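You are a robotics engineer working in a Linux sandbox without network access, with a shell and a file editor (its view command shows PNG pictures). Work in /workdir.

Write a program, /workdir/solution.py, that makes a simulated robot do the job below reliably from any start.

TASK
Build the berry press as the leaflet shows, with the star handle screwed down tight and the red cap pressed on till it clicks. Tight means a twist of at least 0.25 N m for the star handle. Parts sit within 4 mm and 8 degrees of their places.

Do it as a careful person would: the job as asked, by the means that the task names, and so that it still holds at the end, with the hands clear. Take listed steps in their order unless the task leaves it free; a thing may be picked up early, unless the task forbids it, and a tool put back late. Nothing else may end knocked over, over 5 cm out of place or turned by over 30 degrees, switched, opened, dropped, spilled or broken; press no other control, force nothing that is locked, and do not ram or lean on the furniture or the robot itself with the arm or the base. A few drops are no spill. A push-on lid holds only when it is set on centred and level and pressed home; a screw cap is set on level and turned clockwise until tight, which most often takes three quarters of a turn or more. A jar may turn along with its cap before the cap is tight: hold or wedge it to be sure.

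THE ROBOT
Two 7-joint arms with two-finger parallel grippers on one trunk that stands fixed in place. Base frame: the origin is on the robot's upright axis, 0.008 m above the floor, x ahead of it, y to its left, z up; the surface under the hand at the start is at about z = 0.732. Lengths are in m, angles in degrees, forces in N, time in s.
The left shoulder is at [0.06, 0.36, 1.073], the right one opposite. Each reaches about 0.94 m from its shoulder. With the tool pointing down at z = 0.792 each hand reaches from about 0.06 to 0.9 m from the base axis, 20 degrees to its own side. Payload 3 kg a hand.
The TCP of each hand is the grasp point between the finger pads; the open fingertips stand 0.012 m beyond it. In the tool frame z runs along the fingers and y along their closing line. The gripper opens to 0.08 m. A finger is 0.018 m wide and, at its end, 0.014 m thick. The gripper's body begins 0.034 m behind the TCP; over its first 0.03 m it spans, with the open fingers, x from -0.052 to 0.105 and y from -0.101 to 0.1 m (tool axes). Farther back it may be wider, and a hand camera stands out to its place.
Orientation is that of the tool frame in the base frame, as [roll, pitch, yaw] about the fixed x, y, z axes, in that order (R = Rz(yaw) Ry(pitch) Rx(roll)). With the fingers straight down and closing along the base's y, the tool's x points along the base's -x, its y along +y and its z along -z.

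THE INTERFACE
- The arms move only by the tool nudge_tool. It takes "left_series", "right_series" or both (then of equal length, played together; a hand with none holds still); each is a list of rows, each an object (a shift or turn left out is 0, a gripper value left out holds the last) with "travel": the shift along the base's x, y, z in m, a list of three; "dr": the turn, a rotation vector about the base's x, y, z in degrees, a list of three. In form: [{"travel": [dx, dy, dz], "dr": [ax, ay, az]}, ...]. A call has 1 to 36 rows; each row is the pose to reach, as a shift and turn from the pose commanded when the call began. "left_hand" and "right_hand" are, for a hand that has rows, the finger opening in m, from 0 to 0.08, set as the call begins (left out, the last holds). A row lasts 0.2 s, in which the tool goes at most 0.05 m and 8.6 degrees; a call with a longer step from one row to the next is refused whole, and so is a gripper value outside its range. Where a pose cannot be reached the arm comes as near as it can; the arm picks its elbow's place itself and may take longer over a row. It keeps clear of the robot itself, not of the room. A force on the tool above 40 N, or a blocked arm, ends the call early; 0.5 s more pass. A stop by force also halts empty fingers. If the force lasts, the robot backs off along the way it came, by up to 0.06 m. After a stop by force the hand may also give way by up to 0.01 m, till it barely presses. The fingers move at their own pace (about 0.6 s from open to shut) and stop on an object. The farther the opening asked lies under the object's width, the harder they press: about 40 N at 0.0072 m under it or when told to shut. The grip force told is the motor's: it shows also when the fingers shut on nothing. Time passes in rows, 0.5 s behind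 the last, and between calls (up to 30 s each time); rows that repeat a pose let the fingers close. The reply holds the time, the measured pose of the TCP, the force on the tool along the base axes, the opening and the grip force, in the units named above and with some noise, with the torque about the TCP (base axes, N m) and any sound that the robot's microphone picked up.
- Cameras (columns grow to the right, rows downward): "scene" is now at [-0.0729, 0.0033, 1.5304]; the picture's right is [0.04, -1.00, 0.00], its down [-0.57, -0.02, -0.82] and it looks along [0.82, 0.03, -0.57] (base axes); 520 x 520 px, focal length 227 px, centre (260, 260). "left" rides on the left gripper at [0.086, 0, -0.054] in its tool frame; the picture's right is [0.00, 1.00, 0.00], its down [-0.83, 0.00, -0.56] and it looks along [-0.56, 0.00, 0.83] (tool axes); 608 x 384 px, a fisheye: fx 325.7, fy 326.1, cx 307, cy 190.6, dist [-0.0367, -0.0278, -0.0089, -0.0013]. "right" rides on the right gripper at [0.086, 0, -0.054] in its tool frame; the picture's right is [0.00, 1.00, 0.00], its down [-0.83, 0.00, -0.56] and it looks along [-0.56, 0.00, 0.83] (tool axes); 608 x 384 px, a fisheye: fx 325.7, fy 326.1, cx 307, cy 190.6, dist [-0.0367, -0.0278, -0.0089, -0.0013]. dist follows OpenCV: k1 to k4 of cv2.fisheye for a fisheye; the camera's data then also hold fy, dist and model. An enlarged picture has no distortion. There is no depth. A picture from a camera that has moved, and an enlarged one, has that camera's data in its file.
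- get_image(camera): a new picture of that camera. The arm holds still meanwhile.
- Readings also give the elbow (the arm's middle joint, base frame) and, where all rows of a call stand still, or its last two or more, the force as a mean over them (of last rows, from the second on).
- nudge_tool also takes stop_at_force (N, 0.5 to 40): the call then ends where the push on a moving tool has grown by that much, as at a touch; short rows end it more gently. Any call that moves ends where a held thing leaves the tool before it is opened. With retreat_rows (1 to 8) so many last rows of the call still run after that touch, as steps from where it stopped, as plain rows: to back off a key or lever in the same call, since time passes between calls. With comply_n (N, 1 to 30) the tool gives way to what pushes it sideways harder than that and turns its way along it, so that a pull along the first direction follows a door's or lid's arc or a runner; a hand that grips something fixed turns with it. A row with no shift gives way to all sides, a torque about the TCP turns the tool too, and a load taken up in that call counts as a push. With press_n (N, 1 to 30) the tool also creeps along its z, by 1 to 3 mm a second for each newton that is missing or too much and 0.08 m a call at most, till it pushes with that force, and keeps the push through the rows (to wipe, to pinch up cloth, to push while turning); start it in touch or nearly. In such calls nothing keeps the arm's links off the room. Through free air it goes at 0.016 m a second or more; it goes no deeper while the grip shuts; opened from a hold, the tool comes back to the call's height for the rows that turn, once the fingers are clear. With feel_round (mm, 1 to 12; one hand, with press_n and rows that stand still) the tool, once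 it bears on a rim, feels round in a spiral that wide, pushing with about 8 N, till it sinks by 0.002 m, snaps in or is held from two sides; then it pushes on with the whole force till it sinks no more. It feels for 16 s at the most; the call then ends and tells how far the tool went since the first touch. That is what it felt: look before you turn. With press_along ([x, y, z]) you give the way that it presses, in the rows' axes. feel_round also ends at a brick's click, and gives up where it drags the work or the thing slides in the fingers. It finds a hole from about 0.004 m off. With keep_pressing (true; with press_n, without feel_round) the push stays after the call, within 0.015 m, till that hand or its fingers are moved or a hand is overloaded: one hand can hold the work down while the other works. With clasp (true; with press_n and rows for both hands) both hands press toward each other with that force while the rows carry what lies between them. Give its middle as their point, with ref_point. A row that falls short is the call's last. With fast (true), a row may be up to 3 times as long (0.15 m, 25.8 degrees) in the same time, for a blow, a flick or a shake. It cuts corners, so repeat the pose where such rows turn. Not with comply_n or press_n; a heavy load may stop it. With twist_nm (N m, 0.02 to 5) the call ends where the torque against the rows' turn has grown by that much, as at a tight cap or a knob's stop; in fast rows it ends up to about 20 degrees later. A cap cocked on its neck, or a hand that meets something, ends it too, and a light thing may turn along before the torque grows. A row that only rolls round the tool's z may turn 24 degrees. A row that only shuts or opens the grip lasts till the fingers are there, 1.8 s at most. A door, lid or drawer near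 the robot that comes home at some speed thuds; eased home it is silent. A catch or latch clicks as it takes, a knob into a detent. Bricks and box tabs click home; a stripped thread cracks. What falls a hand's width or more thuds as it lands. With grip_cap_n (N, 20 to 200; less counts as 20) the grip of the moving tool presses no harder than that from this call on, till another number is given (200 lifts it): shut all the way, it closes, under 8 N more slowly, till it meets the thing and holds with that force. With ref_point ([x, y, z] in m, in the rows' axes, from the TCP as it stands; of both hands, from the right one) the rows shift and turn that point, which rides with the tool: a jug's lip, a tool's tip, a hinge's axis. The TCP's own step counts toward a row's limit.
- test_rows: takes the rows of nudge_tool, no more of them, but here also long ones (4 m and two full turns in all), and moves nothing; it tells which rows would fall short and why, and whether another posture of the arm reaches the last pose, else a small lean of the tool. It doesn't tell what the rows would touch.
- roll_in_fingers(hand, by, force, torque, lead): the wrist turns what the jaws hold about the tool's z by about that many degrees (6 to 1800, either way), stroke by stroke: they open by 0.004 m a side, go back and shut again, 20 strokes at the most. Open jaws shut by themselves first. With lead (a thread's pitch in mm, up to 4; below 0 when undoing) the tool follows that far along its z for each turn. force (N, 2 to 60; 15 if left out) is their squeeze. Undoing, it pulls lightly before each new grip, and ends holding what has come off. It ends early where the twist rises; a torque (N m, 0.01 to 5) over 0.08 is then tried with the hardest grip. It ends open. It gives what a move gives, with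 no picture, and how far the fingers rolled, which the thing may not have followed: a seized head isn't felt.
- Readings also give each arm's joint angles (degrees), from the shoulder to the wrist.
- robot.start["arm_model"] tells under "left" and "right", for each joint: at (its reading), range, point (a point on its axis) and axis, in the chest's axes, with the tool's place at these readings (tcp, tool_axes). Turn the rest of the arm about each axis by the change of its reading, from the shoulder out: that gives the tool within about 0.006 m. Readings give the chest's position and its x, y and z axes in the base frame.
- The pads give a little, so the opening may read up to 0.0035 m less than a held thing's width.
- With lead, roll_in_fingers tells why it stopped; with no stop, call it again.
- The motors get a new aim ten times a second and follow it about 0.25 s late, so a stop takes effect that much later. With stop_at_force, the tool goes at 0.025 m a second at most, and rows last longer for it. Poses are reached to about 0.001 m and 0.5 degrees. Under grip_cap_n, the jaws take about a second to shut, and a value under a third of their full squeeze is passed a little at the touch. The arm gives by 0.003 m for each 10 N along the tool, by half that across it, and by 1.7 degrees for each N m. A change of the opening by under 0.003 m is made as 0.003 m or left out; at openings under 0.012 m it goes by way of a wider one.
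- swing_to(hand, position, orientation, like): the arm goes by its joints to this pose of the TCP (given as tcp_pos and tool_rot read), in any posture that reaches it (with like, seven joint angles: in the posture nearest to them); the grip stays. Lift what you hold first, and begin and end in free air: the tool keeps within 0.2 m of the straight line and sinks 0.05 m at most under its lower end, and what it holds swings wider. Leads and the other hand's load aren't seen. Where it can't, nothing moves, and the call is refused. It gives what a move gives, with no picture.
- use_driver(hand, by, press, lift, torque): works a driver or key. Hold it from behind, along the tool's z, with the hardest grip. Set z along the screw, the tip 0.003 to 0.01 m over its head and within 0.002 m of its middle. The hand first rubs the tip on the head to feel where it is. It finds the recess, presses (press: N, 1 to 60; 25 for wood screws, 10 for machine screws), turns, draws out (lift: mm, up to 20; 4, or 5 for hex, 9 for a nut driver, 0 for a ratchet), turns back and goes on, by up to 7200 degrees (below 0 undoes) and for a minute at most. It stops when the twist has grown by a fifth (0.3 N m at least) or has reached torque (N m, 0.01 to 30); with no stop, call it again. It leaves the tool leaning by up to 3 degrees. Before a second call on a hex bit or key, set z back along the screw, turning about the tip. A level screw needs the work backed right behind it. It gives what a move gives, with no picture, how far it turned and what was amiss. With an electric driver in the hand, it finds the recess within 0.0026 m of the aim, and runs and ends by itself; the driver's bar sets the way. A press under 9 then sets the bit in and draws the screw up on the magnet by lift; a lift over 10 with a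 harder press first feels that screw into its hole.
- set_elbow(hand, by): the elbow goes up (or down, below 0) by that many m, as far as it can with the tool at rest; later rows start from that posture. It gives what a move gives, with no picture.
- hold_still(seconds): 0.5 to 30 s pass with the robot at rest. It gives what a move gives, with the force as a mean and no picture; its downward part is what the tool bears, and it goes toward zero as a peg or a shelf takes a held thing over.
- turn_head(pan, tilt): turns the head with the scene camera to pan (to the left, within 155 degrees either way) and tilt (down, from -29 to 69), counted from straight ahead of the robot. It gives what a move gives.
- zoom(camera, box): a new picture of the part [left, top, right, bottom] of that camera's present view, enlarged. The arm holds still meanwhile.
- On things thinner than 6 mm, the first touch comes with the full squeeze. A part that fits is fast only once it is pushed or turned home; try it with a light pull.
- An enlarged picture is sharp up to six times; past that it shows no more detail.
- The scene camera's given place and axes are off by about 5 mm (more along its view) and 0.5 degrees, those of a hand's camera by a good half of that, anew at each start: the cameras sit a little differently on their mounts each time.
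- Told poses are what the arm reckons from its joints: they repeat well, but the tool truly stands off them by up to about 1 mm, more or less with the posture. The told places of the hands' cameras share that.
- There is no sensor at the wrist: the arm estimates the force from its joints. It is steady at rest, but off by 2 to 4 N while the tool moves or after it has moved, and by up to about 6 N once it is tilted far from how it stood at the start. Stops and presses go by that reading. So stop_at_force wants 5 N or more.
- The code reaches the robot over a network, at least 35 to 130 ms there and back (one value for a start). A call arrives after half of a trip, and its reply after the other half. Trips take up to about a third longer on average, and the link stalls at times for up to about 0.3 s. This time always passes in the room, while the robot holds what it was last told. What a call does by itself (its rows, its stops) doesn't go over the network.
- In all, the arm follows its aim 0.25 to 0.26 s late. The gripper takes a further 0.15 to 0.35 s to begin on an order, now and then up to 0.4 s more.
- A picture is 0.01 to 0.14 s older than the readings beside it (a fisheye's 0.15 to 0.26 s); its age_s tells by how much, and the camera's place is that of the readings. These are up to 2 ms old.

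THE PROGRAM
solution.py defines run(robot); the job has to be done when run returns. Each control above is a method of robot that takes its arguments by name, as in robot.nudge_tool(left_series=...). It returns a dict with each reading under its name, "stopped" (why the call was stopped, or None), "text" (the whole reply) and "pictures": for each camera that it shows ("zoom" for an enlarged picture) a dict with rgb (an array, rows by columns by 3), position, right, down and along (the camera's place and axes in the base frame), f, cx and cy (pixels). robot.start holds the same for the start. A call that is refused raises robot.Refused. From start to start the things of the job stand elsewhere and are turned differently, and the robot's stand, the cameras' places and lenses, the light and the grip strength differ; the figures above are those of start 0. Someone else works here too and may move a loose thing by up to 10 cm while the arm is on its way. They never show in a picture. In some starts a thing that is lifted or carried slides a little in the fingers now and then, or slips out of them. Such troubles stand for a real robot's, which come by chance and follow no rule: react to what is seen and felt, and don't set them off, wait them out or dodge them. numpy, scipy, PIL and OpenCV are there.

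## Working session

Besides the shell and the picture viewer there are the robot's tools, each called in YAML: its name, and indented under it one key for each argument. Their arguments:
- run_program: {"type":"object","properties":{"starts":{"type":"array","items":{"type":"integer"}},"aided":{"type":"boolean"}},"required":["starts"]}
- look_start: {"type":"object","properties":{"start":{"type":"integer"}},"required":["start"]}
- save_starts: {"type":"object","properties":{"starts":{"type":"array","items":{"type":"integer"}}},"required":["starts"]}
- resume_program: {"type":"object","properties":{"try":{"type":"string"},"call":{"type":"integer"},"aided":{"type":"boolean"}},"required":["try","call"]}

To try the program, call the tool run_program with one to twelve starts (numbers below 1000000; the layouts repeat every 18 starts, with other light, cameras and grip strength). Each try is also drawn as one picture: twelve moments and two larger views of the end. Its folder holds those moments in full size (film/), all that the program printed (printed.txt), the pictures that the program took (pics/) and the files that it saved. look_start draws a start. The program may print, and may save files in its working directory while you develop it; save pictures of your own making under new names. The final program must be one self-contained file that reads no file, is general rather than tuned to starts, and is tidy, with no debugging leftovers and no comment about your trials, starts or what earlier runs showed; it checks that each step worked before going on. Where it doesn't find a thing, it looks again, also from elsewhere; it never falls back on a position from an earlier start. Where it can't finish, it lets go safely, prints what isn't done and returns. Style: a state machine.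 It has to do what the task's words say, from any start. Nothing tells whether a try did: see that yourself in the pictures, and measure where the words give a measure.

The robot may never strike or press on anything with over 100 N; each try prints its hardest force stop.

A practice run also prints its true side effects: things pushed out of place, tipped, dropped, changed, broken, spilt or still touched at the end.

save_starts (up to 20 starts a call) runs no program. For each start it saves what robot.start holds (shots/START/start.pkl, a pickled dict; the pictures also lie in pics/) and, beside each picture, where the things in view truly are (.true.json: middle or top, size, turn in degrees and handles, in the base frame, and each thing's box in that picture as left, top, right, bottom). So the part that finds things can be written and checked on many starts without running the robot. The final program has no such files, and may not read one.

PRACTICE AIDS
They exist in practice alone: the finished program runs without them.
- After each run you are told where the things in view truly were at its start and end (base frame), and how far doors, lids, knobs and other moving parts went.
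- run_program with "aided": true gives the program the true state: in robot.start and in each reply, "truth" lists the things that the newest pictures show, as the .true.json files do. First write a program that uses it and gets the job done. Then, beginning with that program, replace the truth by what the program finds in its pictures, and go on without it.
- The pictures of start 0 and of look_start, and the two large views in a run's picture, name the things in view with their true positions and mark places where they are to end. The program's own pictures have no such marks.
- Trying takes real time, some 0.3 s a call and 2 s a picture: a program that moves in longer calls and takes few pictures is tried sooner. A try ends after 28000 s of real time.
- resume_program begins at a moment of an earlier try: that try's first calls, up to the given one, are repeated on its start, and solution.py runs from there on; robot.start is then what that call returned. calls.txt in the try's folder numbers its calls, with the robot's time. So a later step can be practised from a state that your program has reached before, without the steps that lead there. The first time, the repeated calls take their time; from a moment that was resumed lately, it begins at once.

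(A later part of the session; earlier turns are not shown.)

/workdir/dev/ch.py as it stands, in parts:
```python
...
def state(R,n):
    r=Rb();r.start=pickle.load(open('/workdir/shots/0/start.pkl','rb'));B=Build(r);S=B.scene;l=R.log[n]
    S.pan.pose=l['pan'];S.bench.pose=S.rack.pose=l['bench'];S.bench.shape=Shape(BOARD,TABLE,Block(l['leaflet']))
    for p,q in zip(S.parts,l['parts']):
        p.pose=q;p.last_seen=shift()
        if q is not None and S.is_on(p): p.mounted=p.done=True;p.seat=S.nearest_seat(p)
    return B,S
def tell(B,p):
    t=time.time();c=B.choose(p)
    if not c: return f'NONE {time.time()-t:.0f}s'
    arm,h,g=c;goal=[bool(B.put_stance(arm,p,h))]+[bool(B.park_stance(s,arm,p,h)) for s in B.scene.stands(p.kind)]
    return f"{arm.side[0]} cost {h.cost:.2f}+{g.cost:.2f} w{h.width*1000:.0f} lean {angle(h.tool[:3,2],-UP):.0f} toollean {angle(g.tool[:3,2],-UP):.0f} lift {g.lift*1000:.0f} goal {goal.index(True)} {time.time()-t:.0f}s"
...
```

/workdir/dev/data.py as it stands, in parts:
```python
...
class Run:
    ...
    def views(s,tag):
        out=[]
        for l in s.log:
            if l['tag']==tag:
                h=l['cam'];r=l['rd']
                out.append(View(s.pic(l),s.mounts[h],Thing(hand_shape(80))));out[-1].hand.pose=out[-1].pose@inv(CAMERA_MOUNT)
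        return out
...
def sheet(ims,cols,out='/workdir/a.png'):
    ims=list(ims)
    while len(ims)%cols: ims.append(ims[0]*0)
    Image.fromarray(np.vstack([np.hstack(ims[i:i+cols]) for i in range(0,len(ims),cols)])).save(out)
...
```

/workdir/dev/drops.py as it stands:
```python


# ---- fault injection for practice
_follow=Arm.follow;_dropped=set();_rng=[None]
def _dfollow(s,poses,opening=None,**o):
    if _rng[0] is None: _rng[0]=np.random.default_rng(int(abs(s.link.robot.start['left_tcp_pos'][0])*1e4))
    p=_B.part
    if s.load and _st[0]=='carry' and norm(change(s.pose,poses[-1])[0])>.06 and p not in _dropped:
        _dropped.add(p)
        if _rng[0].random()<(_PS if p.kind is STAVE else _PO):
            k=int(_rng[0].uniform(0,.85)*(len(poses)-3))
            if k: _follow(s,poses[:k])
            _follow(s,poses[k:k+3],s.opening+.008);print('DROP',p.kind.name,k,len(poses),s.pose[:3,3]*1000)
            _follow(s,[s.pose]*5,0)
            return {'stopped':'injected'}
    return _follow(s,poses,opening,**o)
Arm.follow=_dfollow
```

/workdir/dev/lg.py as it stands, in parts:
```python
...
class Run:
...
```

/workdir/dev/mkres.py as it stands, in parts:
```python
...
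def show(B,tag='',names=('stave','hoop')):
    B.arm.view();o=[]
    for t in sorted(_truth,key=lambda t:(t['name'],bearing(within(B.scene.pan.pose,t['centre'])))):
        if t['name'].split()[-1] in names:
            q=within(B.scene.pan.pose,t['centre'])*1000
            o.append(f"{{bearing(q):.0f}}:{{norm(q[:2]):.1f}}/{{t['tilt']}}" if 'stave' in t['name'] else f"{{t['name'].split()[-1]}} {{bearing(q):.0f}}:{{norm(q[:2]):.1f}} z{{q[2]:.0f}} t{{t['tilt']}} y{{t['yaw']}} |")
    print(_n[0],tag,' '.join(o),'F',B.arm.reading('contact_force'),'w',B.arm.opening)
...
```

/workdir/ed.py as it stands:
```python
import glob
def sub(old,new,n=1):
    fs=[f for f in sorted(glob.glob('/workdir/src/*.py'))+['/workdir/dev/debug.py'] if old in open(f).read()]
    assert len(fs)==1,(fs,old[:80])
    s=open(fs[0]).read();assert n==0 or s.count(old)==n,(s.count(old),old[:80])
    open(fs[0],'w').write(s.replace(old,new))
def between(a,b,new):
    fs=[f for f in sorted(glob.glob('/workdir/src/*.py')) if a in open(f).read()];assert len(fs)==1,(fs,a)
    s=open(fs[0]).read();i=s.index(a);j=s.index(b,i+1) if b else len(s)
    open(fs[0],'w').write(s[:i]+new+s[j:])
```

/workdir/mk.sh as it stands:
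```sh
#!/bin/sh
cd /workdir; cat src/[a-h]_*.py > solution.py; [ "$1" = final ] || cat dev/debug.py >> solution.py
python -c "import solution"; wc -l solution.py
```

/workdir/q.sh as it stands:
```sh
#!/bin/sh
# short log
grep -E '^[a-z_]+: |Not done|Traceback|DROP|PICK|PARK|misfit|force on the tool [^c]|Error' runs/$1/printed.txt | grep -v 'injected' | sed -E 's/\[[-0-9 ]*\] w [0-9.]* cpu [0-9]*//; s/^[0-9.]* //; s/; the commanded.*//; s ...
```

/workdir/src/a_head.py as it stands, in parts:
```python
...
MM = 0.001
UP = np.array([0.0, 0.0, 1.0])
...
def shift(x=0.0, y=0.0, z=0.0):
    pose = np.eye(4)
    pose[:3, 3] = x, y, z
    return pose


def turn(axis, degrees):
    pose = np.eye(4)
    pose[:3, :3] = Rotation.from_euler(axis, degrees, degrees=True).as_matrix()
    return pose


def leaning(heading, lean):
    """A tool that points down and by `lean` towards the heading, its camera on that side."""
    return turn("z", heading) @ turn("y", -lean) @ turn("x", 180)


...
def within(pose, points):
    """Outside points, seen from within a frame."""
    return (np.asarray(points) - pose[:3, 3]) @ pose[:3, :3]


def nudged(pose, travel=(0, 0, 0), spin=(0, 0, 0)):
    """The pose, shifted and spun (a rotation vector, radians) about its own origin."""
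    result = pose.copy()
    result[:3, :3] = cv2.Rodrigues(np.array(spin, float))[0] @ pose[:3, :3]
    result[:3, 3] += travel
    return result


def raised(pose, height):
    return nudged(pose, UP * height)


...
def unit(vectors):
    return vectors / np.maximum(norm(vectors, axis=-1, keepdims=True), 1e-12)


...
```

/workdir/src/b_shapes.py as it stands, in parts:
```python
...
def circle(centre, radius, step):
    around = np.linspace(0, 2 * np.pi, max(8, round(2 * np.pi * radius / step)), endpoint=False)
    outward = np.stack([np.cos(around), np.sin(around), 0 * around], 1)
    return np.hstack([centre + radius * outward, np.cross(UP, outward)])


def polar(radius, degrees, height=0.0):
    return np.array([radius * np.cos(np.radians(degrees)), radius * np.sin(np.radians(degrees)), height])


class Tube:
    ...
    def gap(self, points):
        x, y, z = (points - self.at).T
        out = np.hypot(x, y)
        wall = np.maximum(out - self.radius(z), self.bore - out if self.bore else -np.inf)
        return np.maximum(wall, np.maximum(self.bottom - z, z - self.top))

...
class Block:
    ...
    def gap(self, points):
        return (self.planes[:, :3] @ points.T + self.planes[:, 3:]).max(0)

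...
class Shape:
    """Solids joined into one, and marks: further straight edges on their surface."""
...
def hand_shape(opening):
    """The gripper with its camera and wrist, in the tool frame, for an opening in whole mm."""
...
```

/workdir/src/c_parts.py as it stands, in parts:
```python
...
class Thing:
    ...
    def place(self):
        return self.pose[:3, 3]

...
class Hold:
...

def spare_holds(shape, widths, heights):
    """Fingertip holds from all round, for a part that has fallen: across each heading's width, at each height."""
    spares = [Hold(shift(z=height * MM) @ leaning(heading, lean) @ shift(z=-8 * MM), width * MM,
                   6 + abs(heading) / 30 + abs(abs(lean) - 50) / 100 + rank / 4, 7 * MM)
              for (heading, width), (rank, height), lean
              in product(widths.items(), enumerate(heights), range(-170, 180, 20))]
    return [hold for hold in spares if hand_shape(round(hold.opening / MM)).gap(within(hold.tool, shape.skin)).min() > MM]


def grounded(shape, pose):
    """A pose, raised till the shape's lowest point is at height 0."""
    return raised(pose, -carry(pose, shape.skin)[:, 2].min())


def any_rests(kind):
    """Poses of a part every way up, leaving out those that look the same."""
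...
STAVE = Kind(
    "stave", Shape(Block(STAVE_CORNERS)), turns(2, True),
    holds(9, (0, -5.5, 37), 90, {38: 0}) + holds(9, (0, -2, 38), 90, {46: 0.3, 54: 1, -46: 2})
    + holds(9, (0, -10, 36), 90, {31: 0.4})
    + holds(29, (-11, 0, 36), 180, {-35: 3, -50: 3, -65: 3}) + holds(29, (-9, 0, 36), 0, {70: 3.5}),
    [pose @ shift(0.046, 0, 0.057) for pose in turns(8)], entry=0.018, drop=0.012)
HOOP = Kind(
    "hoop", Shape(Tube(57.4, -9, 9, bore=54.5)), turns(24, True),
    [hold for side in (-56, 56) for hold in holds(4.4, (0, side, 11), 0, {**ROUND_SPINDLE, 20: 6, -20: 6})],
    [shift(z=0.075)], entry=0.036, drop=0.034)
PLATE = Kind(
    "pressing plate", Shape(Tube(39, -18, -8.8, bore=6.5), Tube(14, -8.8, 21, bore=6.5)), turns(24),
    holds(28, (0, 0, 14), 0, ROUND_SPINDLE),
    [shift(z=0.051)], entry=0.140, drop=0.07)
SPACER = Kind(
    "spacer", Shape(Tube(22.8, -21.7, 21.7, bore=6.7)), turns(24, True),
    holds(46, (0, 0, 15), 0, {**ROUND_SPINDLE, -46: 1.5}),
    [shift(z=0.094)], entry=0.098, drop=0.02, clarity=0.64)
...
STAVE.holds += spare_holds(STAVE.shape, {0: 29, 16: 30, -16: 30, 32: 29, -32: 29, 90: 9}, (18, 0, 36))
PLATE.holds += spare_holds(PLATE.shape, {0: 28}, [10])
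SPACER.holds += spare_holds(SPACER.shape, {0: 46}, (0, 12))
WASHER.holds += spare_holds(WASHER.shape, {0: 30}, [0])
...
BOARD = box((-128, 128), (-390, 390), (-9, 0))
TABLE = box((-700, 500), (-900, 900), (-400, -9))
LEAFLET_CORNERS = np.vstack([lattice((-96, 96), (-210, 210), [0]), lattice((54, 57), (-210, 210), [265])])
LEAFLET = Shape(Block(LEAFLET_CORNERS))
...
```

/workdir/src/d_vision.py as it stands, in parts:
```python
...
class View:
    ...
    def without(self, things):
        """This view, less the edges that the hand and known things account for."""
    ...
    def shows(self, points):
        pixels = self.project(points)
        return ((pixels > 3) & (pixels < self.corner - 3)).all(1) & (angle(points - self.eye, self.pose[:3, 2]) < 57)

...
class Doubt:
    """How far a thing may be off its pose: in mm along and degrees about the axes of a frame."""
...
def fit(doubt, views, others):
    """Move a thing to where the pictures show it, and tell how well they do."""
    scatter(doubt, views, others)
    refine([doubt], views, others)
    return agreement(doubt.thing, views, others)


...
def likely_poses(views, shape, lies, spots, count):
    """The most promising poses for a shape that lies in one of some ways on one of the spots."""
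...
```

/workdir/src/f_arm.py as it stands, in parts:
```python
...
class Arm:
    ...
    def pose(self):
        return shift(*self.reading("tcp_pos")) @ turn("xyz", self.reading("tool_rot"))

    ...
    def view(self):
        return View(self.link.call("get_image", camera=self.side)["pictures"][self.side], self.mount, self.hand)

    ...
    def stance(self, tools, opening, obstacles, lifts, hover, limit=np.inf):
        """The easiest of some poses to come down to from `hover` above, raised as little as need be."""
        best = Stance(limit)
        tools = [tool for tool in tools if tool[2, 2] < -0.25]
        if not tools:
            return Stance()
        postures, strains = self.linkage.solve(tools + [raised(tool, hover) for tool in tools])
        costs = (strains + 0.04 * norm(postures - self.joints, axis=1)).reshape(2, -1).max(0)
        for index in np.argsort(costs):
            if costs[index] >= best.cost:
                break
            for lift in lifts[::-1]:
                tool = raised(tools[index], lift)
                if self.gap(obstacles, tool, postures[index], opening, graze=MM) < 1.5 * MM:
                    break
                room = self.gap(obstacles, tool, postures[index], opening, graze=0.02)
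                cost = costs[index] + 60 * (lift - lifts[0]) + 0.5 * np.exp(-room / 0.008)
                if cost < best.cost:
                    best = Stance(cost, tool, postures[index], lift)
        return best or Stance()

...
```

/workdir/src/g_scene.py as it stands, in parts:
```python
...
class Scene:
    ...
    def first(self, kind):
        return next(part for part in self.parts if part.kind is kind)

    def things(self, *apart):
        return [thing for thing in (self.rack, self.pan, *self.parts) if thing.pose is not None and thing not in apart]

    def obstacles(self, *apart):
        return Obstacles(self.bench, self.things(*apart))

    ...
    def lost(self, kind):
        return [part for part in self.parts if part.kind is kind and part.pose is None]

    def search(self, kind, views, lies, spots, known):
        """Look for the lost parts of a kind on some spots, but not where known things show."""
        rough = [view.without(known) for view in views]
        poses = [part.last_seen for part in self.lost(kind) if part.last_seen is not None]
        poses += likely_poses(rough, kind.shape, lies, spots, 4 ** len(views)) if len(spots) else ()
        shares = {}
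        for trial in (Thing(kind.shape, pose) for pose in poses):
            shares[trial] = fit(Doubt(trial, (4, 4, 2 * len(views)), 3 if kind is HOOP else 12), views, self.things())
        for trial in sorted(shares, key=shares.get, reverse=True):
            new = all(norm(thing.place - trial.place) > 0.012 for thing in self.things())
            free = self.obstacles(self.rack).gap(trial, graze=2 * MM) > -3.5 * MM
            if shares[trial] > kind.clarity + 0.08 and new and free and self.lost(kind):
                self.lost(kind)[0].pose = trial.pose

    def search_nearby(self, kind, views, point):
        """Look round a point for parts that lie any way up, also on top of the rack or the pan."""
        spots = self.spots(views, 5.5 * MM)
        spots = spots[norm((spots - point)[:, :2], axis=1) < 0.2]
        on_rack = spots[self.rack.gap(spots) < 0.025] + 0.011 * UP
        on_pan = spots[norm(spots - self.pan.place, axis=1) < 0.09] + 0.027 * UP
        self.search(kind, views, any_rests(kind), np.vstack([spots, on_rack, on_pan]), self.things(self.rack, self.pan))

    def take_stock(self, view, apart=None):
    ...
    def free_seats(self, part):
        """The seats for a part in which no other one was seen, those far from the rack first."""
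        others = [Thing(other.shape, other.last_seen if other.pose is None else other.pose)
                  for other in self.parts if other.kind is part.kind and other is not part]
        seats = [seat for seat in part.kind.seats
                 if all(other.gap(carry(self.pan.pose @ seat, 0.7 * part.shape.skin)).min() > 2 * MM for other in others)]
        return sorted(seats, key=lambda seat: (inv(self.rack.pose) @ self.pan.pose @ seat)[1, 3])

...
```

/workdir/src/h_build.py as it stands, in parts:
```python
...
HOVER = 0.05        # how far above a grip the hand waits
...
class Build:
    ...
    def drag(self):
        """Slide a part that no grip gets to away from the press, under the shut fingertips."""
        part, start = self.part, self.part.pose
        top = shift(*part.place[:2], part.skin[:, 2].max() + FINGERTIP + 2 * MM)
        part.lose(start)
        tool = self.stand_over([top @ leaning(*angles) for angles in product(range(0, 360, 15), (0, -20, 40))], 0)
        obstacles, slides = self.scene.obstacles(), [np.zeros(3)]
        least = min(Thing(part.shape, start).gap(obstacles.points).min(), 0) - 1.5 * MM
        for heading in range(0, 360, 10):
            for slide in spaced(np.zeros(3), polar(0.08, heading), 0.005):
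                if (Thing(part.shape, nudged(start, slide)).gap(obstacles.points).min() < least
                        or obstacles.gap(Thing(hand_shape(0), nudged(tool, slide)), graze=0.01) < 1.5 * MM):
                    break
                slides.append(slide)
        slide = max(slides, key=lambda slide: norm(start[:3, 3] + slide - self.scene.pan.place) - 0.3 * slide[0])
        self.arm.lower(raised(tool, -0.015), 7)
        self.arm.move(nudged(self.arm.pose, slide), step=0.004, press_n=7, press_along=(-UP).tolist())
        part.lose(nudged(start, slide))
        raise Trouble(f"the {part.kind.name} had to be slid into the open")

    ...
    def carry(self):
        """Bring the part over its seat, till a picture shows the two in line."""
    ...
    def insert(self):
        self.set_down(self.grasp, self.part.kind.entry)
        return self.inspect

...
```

```bash
cd /workdir && python - <<'E'
from ed import *
sub('''    def search(self, kind, views, lies, spots, known):
        """Look for the lost parts of a kind on some spots, but not where known things show."""
        rough = [view.without(known) for view in views]
        poses = [part.last_seen for part in self.lost(kind) if part.last_seen is not None]
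        poses += likely_poses(rough, kind.shape, lies, spots, 4 ** len(views)) if len(spots) else ()
        shares = {}
        for trial in (Thing(kind.shape, pose) for pose in poses):
            shares[trial] = fit(Doubt(trial, (4, 4, 2 * len(views)), 3 if kind is HOOP else 12), views, self.things())
        for trial in sorted(shares, key=shares.get, reverse=True):
            new = all(norm(thing.place - trial.place) > 0.012 for thing in self.things())
            free = self.obstacles(self.rack).gap(trial, graze=2 * MM) > -3.5 * MM
            if shares[trial] > kind.clarity + 0.08 and new and free and self.lost(kind):
                self.lost(kind)[0].pose = trial.pose
''','''    def search(self, kind, views, lies, spots, known, guesses=()):
        """Look for the lost parts of a kind near some guesses, and on spots where no known thing shows."""
        rough = [view.without(known) for view in views]
        poses = [*guesses, *(part.last_seen for part in self.lost(kind) if part.last_seen is not None)]
        poses += likely_poses(rough, kind.shape, lies, spots, 4 ** len(views)) if len(spots) else ()
        shares, spin = {}, 3 ** len(views) if kind is HOOP else 12
        for trial in (Thing(kind.shape, pose) for pose in poses):
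            shares[trial] = fit(Doubt(trial, (4, 4, 2 * len(views)), spin), views, self.things())
        for trial in sorted(shares, key=shares.get, reverse=True):
            sunk = -Thing(GROUND, self.bench.pose).gap(trial.skin).min(initial=0)
            new = all(norm(thing.place - trial.place) > 0.012 for thing in self.things())
            free = sunk < 5.5 * MM and trial.gap(self.obstacles(self.rack).points).min() > -3.5 * MM
            if shares[trial] > kind.clarity + 0.08 and new and free and self.lost(kind):
                self.lost(kind)[0].pose = nudged(trial.pose, sunk * unit(views[0].eye - trial.place))
''')
sub('''        """Look round a point for parts that lie any way up, also on top of the rack or the pan."""''',
'''        """Look round a point for parts that lie any way up, also on the rack, the pan or their seats."""''')
sub('''        self.search(kind, views, any_rests(kind), np.vstack([spots, on_rack, on_pan]), self.things(self.rack, self.pan))
''','''        seats = [raised(self.pan.pose @ seat, height) for seat in kind.seats for height in (kind.proud, kind.drop / 2)]
        self.search(kind, views, any_rests(kind), np.vstack([spots, on_rack, on_pan]), self.things(self.rack, self.pan),
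                    seats if len(on_pan) and kind is not STAVE else ())
''')
sub('''LEAFLET_CORNERS =''','''GROUND = Shape(BOARD, TABLE)
LEAFLET_CORNERS =''')
sub('''def spare_holds(shape, widths, heights):
    """Fingertip holds from all round, for a part that has fallen: across each heading's width, at each height."""
    spares = [Hold(shift(z=height * MM) @ leaning(heading, lean) @ shift(z=-8 * MM), width * MM,''',
'''def spare_holds(shape, widths, heights, short=8):
    """Fingertip holds from all round, for a part that has fallen: across each heading's width, at each height."""
    spares = [Hold(shift(z=height * MM) @ leaning(heading, lean) @ shift(z=-short * MM), width * MM,''')
sub('''spare_holds(PLATE.shape, {0: 28}, [10])''','''spare_holds(PLATE.shape, {0: 28}, [8], short=3)''')
sub('''spare_holds(SPACER.shape, {0: 46}, (0, 12))''','''spare_holds(SPACER.shape, {0: 46}, (0, 12), short=3)''')
sub('''        slide = max(slides, key=lambda slide: norm(start[:3, 3] + slide - self.scene.pan.place) - 0.3 * slide[0])
''','''        ends = start[:3, 3] + slides
        slide = slides[np.minimum(cdist(ends, obstacles.points).min(1), obstacles.bench.gap(ends + 0.15 * UP, 1)).argmax()]
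''')
E
./mk.sh; export OMP_NUM_THREADS=1; sed -i 's/^    out=\[\]/    out=[]/' dev/sn.py; (timeout 500 python dev/sn.py 038_start192 2>&1 | tail -5 | cut -c1-200) ; cat > /tmp/t.py <<'E'
import sys;sys.path.insert(0,'dev')
from ch import *
R=Run('038_start193');hv=[n for n in R.log if R.log[n]['cam']!='scene' and n<=848][-2:]
B,S=state(R,hv[0]);p=S.first(SPACER);S.search_nearby(SPACER,[R.view(n) for n in hv],np.array([.8,-.1,.74]))
print(p.place,within(S.bench.pose,p.place),S.bench.gap(p.skin).min(),tell(B,p))
E
python /tmp/t.py
```

```text
1771 solution.py
192 270 lost 1: [d6 z94 t18 0.89] false [] 14 s
[ 0.84 -0.08  0.76] [ 0.17 -0.04  0.01] -0.007605613232387093 NONE 1s
```

```bash
cd /workdir && ./mk.sh; cat dev/drops.py >> solution.py; echo '_PS,_PO=.35,0' >> solution.py
```

```text
1771 solution.py
```

run_program:
  starts: [195,196,197,199,202,208]
  aided: true

```text
start 195: the program ran to its end; ended at 945 s after 484 calls; force stops 0; side effects: none; picture: runs/039_start195/film.png
truly, at the start (base frame, m): berry press pan middle [0.619, 0.06, 0.838], turned -90.0 degrees; oak stave middle [0.716, 0.211, 0.798], turned -83.0 degrees; oak stave middle [0.71, 0.262, 0.798], turned -83.0 degrees; oak stave middle [0.704, 0.314, 0.798], turned -83.0 degrees; oak stave middle [0.698, 0.366, 0.798], turned -83.0 degrees; oak stave middle [0.617, 0.199, 0.798], turned -83.0 degrees; oak stave middle [0.611, 0.251, 0.798], turned -83.0 degrees; oak stave middle [0.604, 0.302, 0.798], turned -83.0 degrees; oak stave middle [0.598, 0.354, 0.798], turned -83.0 degrees; basket hoop middle [0.759, -0.112, 0.762], turned -83.0 degrees; pressing plate middle [0.77, -0.278, 0.774], turned -63.0 degrees; spacer block middle [0.669, -0.349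, 0.772], turned 121.0 degrees; thrust washer middle [0.602, -0.184, 0.758], turned 47.0 degrees; star handle middle [0.608, -0.107, 0.765], turned 138.0 degrees; spindle cap middle [0.565, 0.394, 0.763], turned 89.0 degrees; press parts board middle [0.683, 0.061, 0.756], turned -83.0 degrees
truly, at the end (base frame, m): berry press pan middle [0.619, 0.06, 0.838], turned -90.0 degrees; oak stave middle [0.585, 0.06, 0.81], turned 0.0 degrees; oak stave middle [0.598, 0.092, 0.81], turned 135.0 degrees; oak stave middle [0.632, 0.106, 0.81], turned -90.0 degrees; oak stave middle [0.664, 0.092, 0.81], turned 45.0 degrees; oak stave middle [0.677, 0.059, 0.81], turned -1.0 degrees; oak stave middle [0.598, 0.027, 0.81], turned 44.0 degrees; oak stave middle [0.663, 0.026, 0.81], turned -45.0 degrees; oak stave middle [0.631, 0.014, 0.81], turned 90.0 degrees; basket hoop middle [0.631, 0.059, 0.829], turned -37.0 degrees; pressing plate middle [0.631, 0.059, 0.804], turned -48.0 degrees; spacer block middle [0.632, 0.06, 0.847], turned -163.0 degrees; thrust washer middle [0.631, 0.059, 0.874], turned 47.0 degrees; star handle middle [0.631, 0.06, 0.891], turned 132.0 degrees; spindle cap middle [0.631, 0.06, 0.921], turned 0.0 degrees

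start 196: the program ran to its end; ended at 1664 s after 766 calls; force stops 0; side effects: none; picture: runs/039_start196/film.png
truly, at the start (base frame, m): berry press pan middle [0.641, -0.008, 0.836], turned -89.0 degrees; oak stave middle [0.694, 0.138, 0.796], turned -89.0 degrees; oak stave middle [0.693, 0.19, 0.796], turned -89.0 degrees; oak stave middle [0.692, 0.242, 0.796], turned -89.0 degrees; oak stave middle [0.691, 0.294, 0.796], turned -89.0 degrees; oak stave middle [0.594, 0.136, 0.796], turned -89.0 degrees; oak stave middle [0.593, 0.188, 0.796], turned -89.0 degrees; oak stave middle [0.592, 0.24, 0.796], turned -89.0 degrees; oak stave middle [0.591, 0.292, 0.796], turned -89.0 degrees; basket hoop middle [0.712, -0.215, 0.76], turned 124.0 degrees; pressing plate middle [0.747, -0.401, 0.771], turned 82.0 degrees; spacer block middle [0.536, 0.109, 0.773], turned 4.0 degrees; thrust washer middle [0.517, -0.21, 0.753], turned -72.0 degrees; star handle middle [0.634, -0.413, 0.754], turned 5.0 degrees; press parts board middle [0.648, -0.008, 0.753], turned -89.0 degrees; berry press leaflet middle [0.927, -0.255, 0.875], turned -87.0 degrees
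truly, at the end (base frame, m): berry press pan middle [0.641, -0.009, 0.836], turned -89.0 degrees; oak stave middle [0.699, -0.007, 0.808], turned -179.0 degrees; oak stave middle [0.619, 0.023, 0.808], turned 136.0 degrees; oak stave middle [0.652, 0.038, 0.808], turned 92.0 degrees; oak stave middle [0.684, 0.025, 0.808], turned 46.0 degrees; oak stave middle [0.607, -0.01, 0.808], turned 1.0 degrees; oak stave middle [0.686, -0.04, 0.808], turned 136.0 degrees; oak stave middle [0.621, -0.042, 0.808], turned 46.0 degrees; oak stave middle [0.654, -0.055, 0.808], turned 91.0 degrees; basket hoop middle [0.654, -0.009, 0.826], turned 140.0 degrees; pressing plate middle [0.652, -0.008, 0.802], turned 127.0 degrees; spacer block middle [0.652, -0.009, 0.845], turned 20.0 degrees; thrust washer middle [0.653, -0.009, 0.872], turned -9.0 degrees; star handle middle [0.653, -0.008, 0.889], turned 12.0 degrees; spindle cap middle [0.653, -0.008, 0.919], turned -121.0 degrees

start 197: the program ran to its end; ended at 1387 s after 672 calls; force stops 0; side effects: none; picture: runs/039_start197/film.png
truly, at the start (base frame, m): berry press pan middle [0.645, -0.095, 0.833], turned 77.0 degrees; oak stave middle [0.715, 0.057, 0.793], turned -85.0 degrees; oak stave middle [0.71, 0.109, 0.793], turned -85.0 degrees; oak stave middle [0.706, 0.161, 0.793], turned -85.0 degrees; oak stave middle [0.701, 0.212, 0.793], turned -85.0 degrees; oak stave middle [0.615, 0.048, 0.793], turned -85.0 degrees; oak stave middle [0.611, 0.1, 0.793], turned -85.0 degrees; oak stave middle [0.606, 0.152, 0.793], turned -85.0 degrees; oak stave middle [0.601, 0.204, 0.793], turned -85.0 degrees; basket hoop middle [0.748, -0.266, 0.757], turned -85.0 degrees; pressing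 plate middle [0.741, -0.389, 0.769], turned -72.0 degrees; spacer block middle [0.576, -0.372, 0.77], turned 101.0 degrees; thrust washer middle [0.696, -0.518, 0.744], turned -171.0 degrees; star handle middle [0.63, -0.446, 0.76], turned -166.0 degrees; spindle cap middle [0.632, 0.248, 0.758], turned -107.0 degrees; press parts board middle [0.678, -0.092, 0.751], turned -85.0 degrees
truly, at the end (base frame, m): berry press pan middle [0.646, -0.096, 0.833], turned 77.0 degrees; oak stave middle [0.677, -0.103, 0.805], turned 167.0 degrees; oak stave middle [0.658, -0.132, 0.805], turned -58.0 degrees; oak stave middle [0.595, -0.117, 0.805], turned -148.0 degrees; oak stave middle [0.609, -0.054, 0.805], turned 122.0 degrees; oak stave middle [0.673, -0.068, 0.805], turned -148.0 degrees; oak stave middle [0.644, -0.048, 0.805], turned -103.0 degrees; oak stave middle [0.589, -0.083, 0.805], turned 167.0 degrees; oak stave middle [0.624, -0.138, 0.805], turned 77.0 degrees; basket hoop middle [0.633, -0.093, 0.823], turned -38.0 degrees; pressing plate middle [0.634, -0.093, 0.799], turned -33.0 degrees; spacer block middle [0.635, -0.092, 0.842], turned 177.0 degrees; thrust washer middle [0.634, -0.093, 0.869], turned -124.0 degrees; star handle middle [0.634, -0.093, 0.886], turned -121.0 degrees; spindle cap middle [0.634, -0.093, 0.916], turned -90.0 degrees

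start 199: the program ran to its end; ended at 2144 s after 771 calls; force stops 0; side effects: none; picture: runs/039_start199/film.png
truly, at the start (base frame, m): berry press pan middle [0.693, 0.036, 0.84], turned -86.0 degrees; oak stave middle [0.739, 0.185, 0.8], turned -86.0 degrees; oak stave middle [0.735, 0.237, 0.8], turned -86.0 degrees; oak stave middle [0.731, 0.288, 0.8], turned -86.0 degrees; oak stave middle [0.727, 0.34, 0.8], turned -86.0 degrees; oak stave middle [0.639, 0.177, 0.8], turned -86.0 degrees; oak stave middle [0.635, 0.229, 0.8], turned -86.0 degrees; oak stave middle [0.631, 0.281, 0.8], turned -86.0 degrees; oak stave middle [0.627, 0.333, 0.8], turned -86.0 degrees; basket hoop middle [0.768, -0.139, 0.764], turned -86.0 degrees; pressing plate middle [0.824, -0.284, 0.776], turned -37.0 degrees; spacer block middle [0.611, -0.114, 0.777], turned 113.0 degrees; thrust washer middle [0.664, -0.241, 0.76], turned 30.0 degrees; star handle middle [0.589, -0.363, 0.759], turned 26.0 degrees; spindle cap middle [0.584, 0.292, 0.765], turned -91.0 degrees; press parts board middle [0.7, 0.036, 0.758], turned -86.0 degrees
truly, at the end (base frame, m): berry press pan middle [0.693, 0.036, 0.84], turned -86.0 degrees; oak stave middle [0.659, 0.033, 0.812], turned -176.0 degrees; oak stave middle [0.75, 0.04, 0.812], turned -176.0 degrees; oak stave middle [0.67, 0.067, 0.812], turned 139.0 degrees; oak stave middle [0.735, 0.071, 0.812], turned -131.0 degrees; oak stave middle [0.703, 0.145, 0.77], turned -71.0 degrees; oak stave middle [0.698, 0.188, 0.77], turned -42.0 degrees; oak stave middle [0.74, 0.007, 0.812], turned 140.0 degrees; oak stave middle [0.708, -0.009, 0.812], turned 94.0 degrees; basket hoop middle [0.768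, -0.139, 0.764], turned -86.0 degrees; pressing plate middle [0.824, -0.284, 0.776], turned -37.0 degrees; spacer block middle [0.611, -0.114, 0.777], turned 113.0 degrees; thrust washer middle [0.664, -0.241, 0.76], turned 30.0 degrees; star handle middle [0.589, -0.363, 0.759], turned 26.0 degrees; spindle cap middle [0.584, 0.292, 0.765], turned -91.0 degrees

start 202: the program ran to its end; ended at 1924 s after 778 calls; force stops 0; side effects: none; picture: runs/039_start202/film.png
truly, at the start (base frame, m): berry press pan middle [0.638, 0.003, 0.836], turned -93.0 degrees; oak stave middle [0.704, 0.144, 0.796], turned -93.0 degrees; oak stave middle [0.707, 0.196, 0.796], turned -93.0 degrees; oak stave middle [0.71, 0.248, 0.796], turned -93.0 degrees; oak stave middle [0.713, 0.3, 0.796], turned -93.0 degrees; oak stave middle [0.604, 0.15, 0.796], turned -93.0 degrees; oak stave middle [0.607, 0.202, 0.796], turned -93.0 degrees; oak stave middle [0.61, 0.254, 0.796], turned -93.0 degrees; oak stave middle [0.613, 0.306, 0.796], turned -93.0 degrees; basket hoop middle [0.69, -0.18, 0.76], turned -93.0 degrees; pressing plate middle [0.666, -0.405, 0.77], turned -163.0 degrees; spacer block middle [0.538, -0.158, 0.773], turned 57.0 degrees; thrust washer middle [0.521, -0.333, 0.756], turned 107.0 degrees; star handle middle [0.587, -0.297, 0.763], turned -172.0 degrees; spindle cap middle [0.657, 0.315, 0.761], turned -3.0 degrees; press parts board middle [0.645, 0.002, 0.754], turned -93.0 degrees
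truly, at the end (base frame, m): berry press pan middle [0.639, 0.003, 0.836], turned -93.0 degrees; oak stave middle [0.697, 0.0, 0.808], turned 176.0 degrees; oak stave middle [0.616, -0.029, 0.808], turned -138.0 degrees; oak stave middle [0.62, 0.037, 0.808], turned -48.0 degrees; oak stave middle [0.685, 0.033, 0.808], turned 42.0 degrees; oak stave middle [0.604, 0.004, 0.808], turned 177.0 degrees; oak stave middle [0.653, 0.048, 0.808], turned 87.0 degrees; oak stave middle [0.681, -0.032, 0.808], turned -49.0 degrees; oak stave middle [0.648, -0.044, 0.808], turned 87.0 degrees; basket hoop middle [0.65, 0.004, 0.826], turned -65.0 degrees; pressing plate middle [0.651, 0.002, 0.802], turned -111.0 degrees; spacer block middle [0.65, 0.003, 0.845], turned 112.0 degrees; thrust washer middle [0.651, 0.002, 0.872], turned 104.0 degrees; star handle middle [0.65, 0.002, 0.889], turned 10.0 degrees; spindle cap middle [0.65, 0.002, 0.919], turned -27.0 degrees

start 208: the program ran to its end; ended at 1057 s after 510 calls; force stops 0; side effects: none; picture: runs/039_start208/film.png
truly, at the start (base frame, m): berry press pan middle [0.581, -0.015, 0.842], turned 3.0 degrees; oak stave middle [0.67, 0.12, 0.802], turned -92.0 degrees; oak stave middle [0.672, 0.172, 0.802], turned -92.0 degrees; oak stave middle [0.673, 0.224, 0.802], turned -92.0 degrees; oak stave middle [0.675, 0.276, 0.802], turned -92.0 degrees; oak stave middle [0.57, 0.124, 0.802], turned -92.0 degrees; oak stave middle [0.572, 0.176, 0.802], turned -92.0 degrees; oak stave middle [0.573, 0.228, 0.802], turned -92.0 degrees; oak stave middle [0.575, 0.28, 0.802], turned -92.0 degrees; basket hoop middle [0.663, -0.205, 0.766], turned -92.0 degrees; pressing plate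 middle [0.647, -0.381, 0.778], turned 52.0 degrees; spacer block middle [0.508, -0.207, 0.779], turned -15.0 degrees; thrust washer middle [0.489, -0.347, 0.762], turned -4.0 degrees; star handle middle [0.478, -0.421, 0.76], turned -157.0 degrees; spindle cap middle [0.471, 0.208, 0.756], turned 87.0 degrees; press parts board middle [0.615, -0.023, 0.759], turned -92.0 degrees
truly, at the end (base frame, m): berry press pan middle [0.581, -0.015, 0.842], turned 3.0 degrees; oak stave middle [0.534, -0.006, 0.814], turned -176.0 degrees; oak stave middle [0.626, 0.0, 0.814], turned 3.0 degrees; oak stave middle [0.611, 0.032, 0.814], turned 48.0 degrees; oak stave middle [0.578, 0.043, 0.814], turned 92.0 degrees; oak stave middle [0.57, -0.008, 0.801], turned -135.0 degrees; oak stave middle [0.615, -0.033, 0.814], turned -42.0 degrees; oak stave middle [0.549, -0.037, 0.814], turned 48.0 degrees; oak stave middle [0.583, -0.05, 0.814], turned 93.0 degrees; basket hoop middle [0.663, -0.205, 0.766], turned -92.0 degrees; pressing plate middle [0.647, -0.381, 0.778], turned 52.0 degrees; spacer block middle [0.508, -0.207, 0.779], turned -15.0 degrees; thrust washer middle [0.489, -0.347, 0.762], turned -4.0 degrees; star handle middle [0.478, -0.421, 0.76], turned -157.0 degrees; spindle cap middle [0.471, 0.208, 0.756], turned 87.0 degrees
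```

```bash
cd /workdir; for r in 195 196 197 199 202 208; do echo "== $r"; ./q.sh 039_start$r 120 | grep -v -E 'PICK|^OK|PARK' ; done; export OMP_NUM_THREADS=1; python dev/dr.py 039_start196 039_start197 039_start199 039_start202 039_start208 2>&1 | tail -3
```

```text
== 195
== 196
DROP stave 7 33 [682.  214.2 972.3]
4 drag: the stave had to be slid into the open
park: the stave needs another grip
park: the stave needs another grip
approach: the spacer is not where it should be
== 197
DROP stave 3 31 [ 619.9  124.2 1018.8]
DROP stave 16 29 [686.5 -85.8 958.1]
DROP stave 27 43 [685.8 -56.5 970.2]
park: the stave needs another grip
carry: the right hand did not arrive: the held thing left the tool
== 199
carry: the left hand did not arrive: the held thing left the tool
DROP stave 7 19 [654.7  91.2 928.1]
2 approach: the stave is not where it should be
approach: the stave is not where it should be
approach: there is no way to take the stave
DROP stave 0 46 [723.9 236.2 977.2]
DROP stave 9 15 [691.2  80.3 909.9]
10 drag: the stave had to be slid into the open
Not done: stave, stave, hoop, pressing plate, spacer, washer, star handle, red cap
== 202
DROP stave 6 19 [609.8  90.  946.8]
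DROP stave 21 46 [695.3  73.5 972.3]
approach: the stave is not where it should be
DROP stave 5 52 [703.1 271.  972.9]
park: the stave needs another grip
== 208
DROP stave 10 20 [541.9  11.9 977.9]
DROP stave 21 40 [631.6 124.2 978.1]
10 drag: neither arm gets there
Not done: stave, hoop, pressing plate, spacer, washer, star handle, red cap
```

View /workdir/a.png

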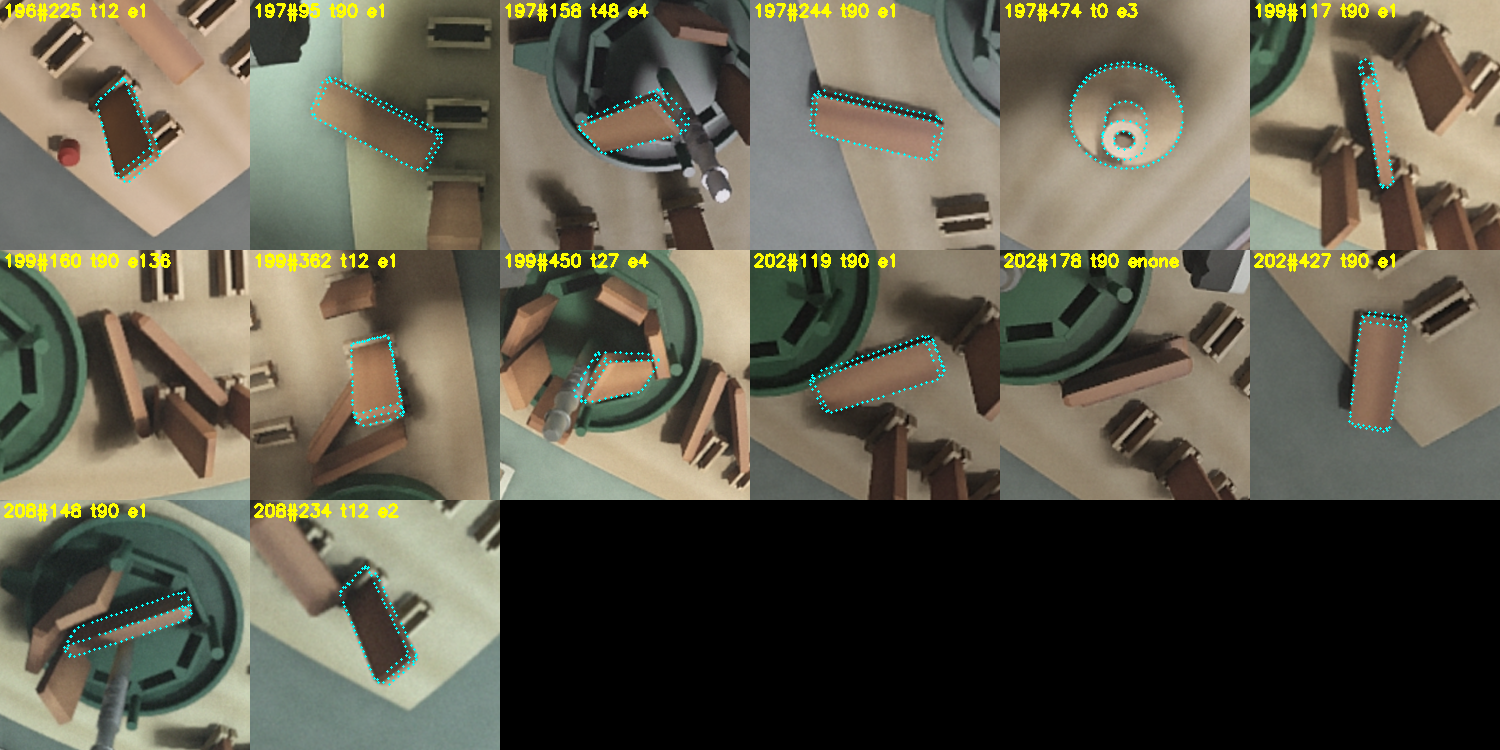

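```bash
cd /workdir && export OMP_NUM_THREADS=1; grep -n -B12 -m1 'drag:' runs/039_start196/printed.txt | grep -v fit | cut -c1-170; grep -E 'drag:|nudge_tool|FIND' runs/039_start196/printed.txt | sed -n 1,22p | cut -c1-190; echo; grep -E 'drag:|nudge_tool|FIND' runs/039_start199/printed.txt | tail -12| cut -c1-190
```

```text
139-444.0 # 261 INSERT stave l [ 21  31   7 113 -66  19 -93] w 0.0088 cpu 95 cost 1.47 lift 12 hold -1
140-449.7 # 264 INSPECT stave l [  20   26    8  115  -58   21 -100] w 0.016 cpu 95 
144-    473.4 # 273 nudge_tool ['stopped in row 20 (left hand): the force on the tool changed by as much as was asked'] [0.6375, 0.2228, 0.7724] [-1.6, 0.0, 4.5] 0.0
145:drag: the stave had to be slid into the open
    359.5 # 222 nudge_tool ['heard: thud'] [0.682, 0.2142, 0.9723] [1.1, 0.4, -0.1] 0.017
364.8 # 225 FIND stave l [ 14  28   3  85 -12  83 -28] w 0.0061 cpu 47 
    473.4 # 273 nudge_tool ['stopped in row 20 (left hand): the force on the tool changed by as much as was asked'] [0.6375, 0.2228, 0.7724] [-1.6, 0.0, 4.5] 0.0
drag: the stave had to be slid into the open
478.3 # 276 FIND stave l [ 11  30   3 117  -3  33 -15] w 0.0061 cpu 102 
    541.3 # 299 nudge_tool ['stopped in row 20 (left hand): the force on the tool changed by as much as was asked'] [0.6363, 0.2205, 0.7725] [0.6, -1.5, 2.0] 0.0
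drag: the stave had to be slid into the open
546.1 # 302 FIND stave l [ 12  30   2 117  -2  33 -15] w 0.0061 cpu 149 
    609.9 # 325 nudge_tool ['stopped in row 21 (left hand): the force on the tool changed by as much as was asked'] [0.6356, 0.2197, 0.7725] [-0.2, -0.5, 0.8] 0.0
drag: the stave had to be slid into the open
614.9 # 328 FIND stave l [ 16  30  -2 118   2  32 -18] w 0.0061 cpu 195 
    678.7 # 351 nudge_tool ['stopped in row 22 (left hand): the force on the tool changed by as much as was asked'] [0.6347, 0.22, 0.7724] [0.2, 0.4, 1.8] 0.0
drag: the stave had to be slid into the open
683.7 # 354 FIND stave l [ 21  30  -7 118   6  33 -20] w 0.0061 cpu 242 
768.5 # 392 FIND stave l [ 64  32 -11 107   8  42 -85] w 0.0432 cpu 298 
876.5 # 434 FIND stave l [  17   39  -34  100   80   93 -138] w 0.0432 cpu 352 
1239.1 # 599 FIND spacer r [ 74  38 -24 102 -44  49 -64] w 0.0799 cpu 454 
    1646.3 # 751 nudge_tool ['heard: snap'] [0.6532, -0.0083, 0.9419] [-2.1, 3.2, 15.1] 0.0

1679.2 # 641 FIND stave l [ 26  40 -10  96   9  45 -63] w 0.0061 cpu 988 
    1836.5 # 678 nudge_tool ['stopped in row 20 (left hand): the force on the tool changed by as much as was asked'] [0.706, 0.1469, 0.7964] [-0.9, -1.3, 4.3] 0.0
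drag: the stave had to be slid into the open
1841.2 # 681 FIND stave l [ 25  39  -8  96   7  45 -61] w 0.0061 cpu 1099 
    1999.7 # 718 nudge_tool ['stopped in row 21 (left hand): the force on the tool changed by as much as was asked'] [0.705, 0.1462, 0.7964] [-1.4, -1.2, 1.8] 0.0
drag: the stave had to be slid into the open
2004.7 # 721 FIND stave l [ 24  39  -6  97   6  44 -60] w 0.0061 cpu 1220 
    2066.9 # 742 nudge_tool ['stopped in row 21 (left hand): the force on the tool changed by as much as was asked'] [0.7041, 0.1458, 0.7963] [-0.3, 0.2, 4.4] 0.0
drag: the stave had to be slid into the open
2071.5 # 745 FIND stave l [ 21  39  -3  97   3  45 -88] w 0.0061 cpu 1273 
    2133.4 # 766 nudge_tool ['stopped in row 21 (left hand): the force on the tool changed by as much as was asked'] [0.7039, 0.1446, 0.7965] [-0.2, -0.1, 1.3] 0.0
drag: the stave had to be slid into the open
```

```bash
cd /workdir && export OMP_NUM_THREADS=1; python - <<'E'
from ed import *
sub('''        tools = [tool for tool in tools if tool[2, 2] < -0.25]
''','''        hand = hand_shape(round(opening / MM))
        tools = [tool for tool in tools
                 if tool[2, 2] < -0.25 and obstacles.gap(Thing(hand, raised(tool, lifts[-1])), graze=MM) > 1.5 * MM]
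''')
E
cat > dev/syn.py <<'E'
import sys;sys.path.insert(0,'dev')
from ch import *
def cases(N):
    R=Run('039_start195');rng=np.random.default_rng(1);ns=[n for n,l in R.log.items() if l['state']=='carry' and l['part']<8]
    while N:
        B,S=state(R,rng.choice(ns));p=S.lost(STAVE)[0];O=S.obstacles()
        for _ in range(200):
            edge=rng.random()<.3;where=rng.choice(['board','board','pan']) if _==0 else where
            c=carry(S.bench.pose,[rng.uniform(-.1,.1),rng.uniform(.05,.3),0]) if where=='board' else S.pan.place+polar(.055*rng.random()**.5,rng.uniform(0,360),.0305)
            q=shift(*c)@grounded(STAVE.shape,turn('zyz',(90*edge,90,rng.uniform(0,360))));t=Thing(STAVE.shape,q)
            if t.gap(O.points).min()>0 and all(x.gap(t.skin).min()>0 for x in O.things): break
        else: continue
        p.pose=q;N-=1;yield B,S,p,where,edge
def feas(B,p,H):
    O=B.scene.obstacles(p);near=O.points[norm(O.points-p.place,axis=1)<.3];O.points=near;out=[]
    for i,h in enumerate(H):
        for t in STAVE.turns:
            tool=p.pose@t@h.tool
            if tool[2,2]<-.25 and O.gap(Thing(hand_shape(round(h.opening/MM)),raised(tool,.003)),graze=MM)>1.5*MM and any(a.stance([tool],h.opening,O,[.003],HOVER) for a in B.arms): return True
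    return False
if __name__=='__main__':
    W={0:29,16:30,-16:30,32:29,-32:29,90:9}
    sets={'now':STAVE.holds,'shallow':spare_holds(STAVE.shape,{90:9},(18,0,36),16),'h43':spare_holds(STAVE.shape,{0:29,90:9},[43]),'h9,27':spare_holds(STAVE.shape,{0:29,90:9},(9,27))}
    import collections;C=collections.Counter()
    for B,S,p,where,edge in cases(90):
        C[where,'edge' if edge else 'flat',next((k for k,H in sets.items() if feas(B,p,H)),None)]+=1
    for k in sorted(C,key=str): print(k,C[k])
E
time timeout 550 python dev/syn.py
```

```text
(np.str_('board'), 'edge', 'now') 20
(np.str_('board'), 'edge', None) 5
(np.str_('board'), 'flat', 'h43') 1
(np.str_('board'), 'flat', 'now') 30
(np.str_('board'), 'flat', None) 6
(np.str_('pan'), 'edge', 'now') 14
(np.str_('pan'), 'edge', 'shallow') 3
(np.str_('pan'), 'edge', None) 2
(np.str_('pan'), 'flat', 'h43') 2
(np.str_('pan'), 'flat', 'now') 6
(np.str_('pan'), 'flat', None) 1
real	0m15.547s
user	0m15.439s
sys	0m0.100s
```

```bash
cd /workdir && export OMP_NUM_THREADS=1; cat > /tmp/t.py <<'E'
import sys;sys.path.insert(0,'dev')
from syn import *
sets={'now':STAVE.holds,'shallow':spare_holds(STAVE.shape,{90:9},(18,0,36),16),'h43':spare_holds(STAVE.shape,{0:29,90:9},[43]),'h9,27':spare_holds(STAVE.shape,{0:29,90:9},(9,27))}
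for r,n in ('039_start208',172),('039_start208',400),('039_start199',765),('039_start196',268):
    R=Run(r);n=min((k for k in R.log if k>=n-12 and any(p is not None and abs(p[2,2])<.5 for p in R.log[k]['parts'][:8])),key=lambda k:abs(k-n));B,S=state(R,n)
    if r.endswith('199'):
        f=max((f for f in R.fits if f['n']==max(f['n'] for f in R.fits)),key=lambda f:f['q']);S.lost(STAVE)[0].pose=f['pose']
    for p in S.parts[:8]:
        if p.pose is not None and abs(p.pose[2,2])<.5: print(r,n,within(S.pan.pose,p.place)*1000,p.pose[2,:3],{k:feas(B,p,H) for k,H in sets.items()},tell(B,p))
ims=[]
def top(S,p):
    im=np.full((250,250,3),255,np.uint8)
    for t in S.things():
        for x in t.skin: cv2.circle(im,tuple((125-(x-p.place)[1::-1]*1000).astype(int).tolist()),1,(255,0,0) if t is p else (0,0,int(np.clip((x[2]-S.pan.place[2])*2500,0,255))),-1)
    im[0]=im[:,0]=0;return im
for B,S,p,where,edge in cases(90):
    if not any(feas(B,p,H) for H in sets.values()):
        if where=='board':
          for q in S.parts[:8]:
            if q is not p and not q.mounted and S.free_seats(q): q.pose=S.pan.pose@S.free_seats(q)[0]
        if not any(feas(B,p,H) for H in sets.values()): ims.append(top(S,p))
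sheet(ims,5)
E
time python /tmp/t.py
```

```text
039_start208 171 [-10.2   -4.42  43.72] [ 0.01  1.   -0.  ] {'now': False, 'shallow': True, 'h43': False, 'h9,27': False} NONE 1sTraceback (most recent call last):
  File "/tmp/t.py", line 5, in <module>
    R=Run(r);n=min((k for k in R.log if k>=n-12 and any(p is not None and abs(p[2,2])<.5 for p in R.log[k]['parts'][:8])),key=lambda k:abs(k-n));B,S=state(R,n)
               ~~~^^^^^^^^^^^^^^^^^^^^^^^^^^^^^^^^^^^^^^^^^^^^^^^^^^^^^^^^^^^^^^^^^^^^^^^^^^^^^^^^^^^^^^^^^^^^^^^^^^^^^^^^^^^^^^^^^^^^^^^^^^^^^^
ValueError: min() iterable argument is empty

real	0m1.345s
user	0m1.312s
sys	0m0.032s
```

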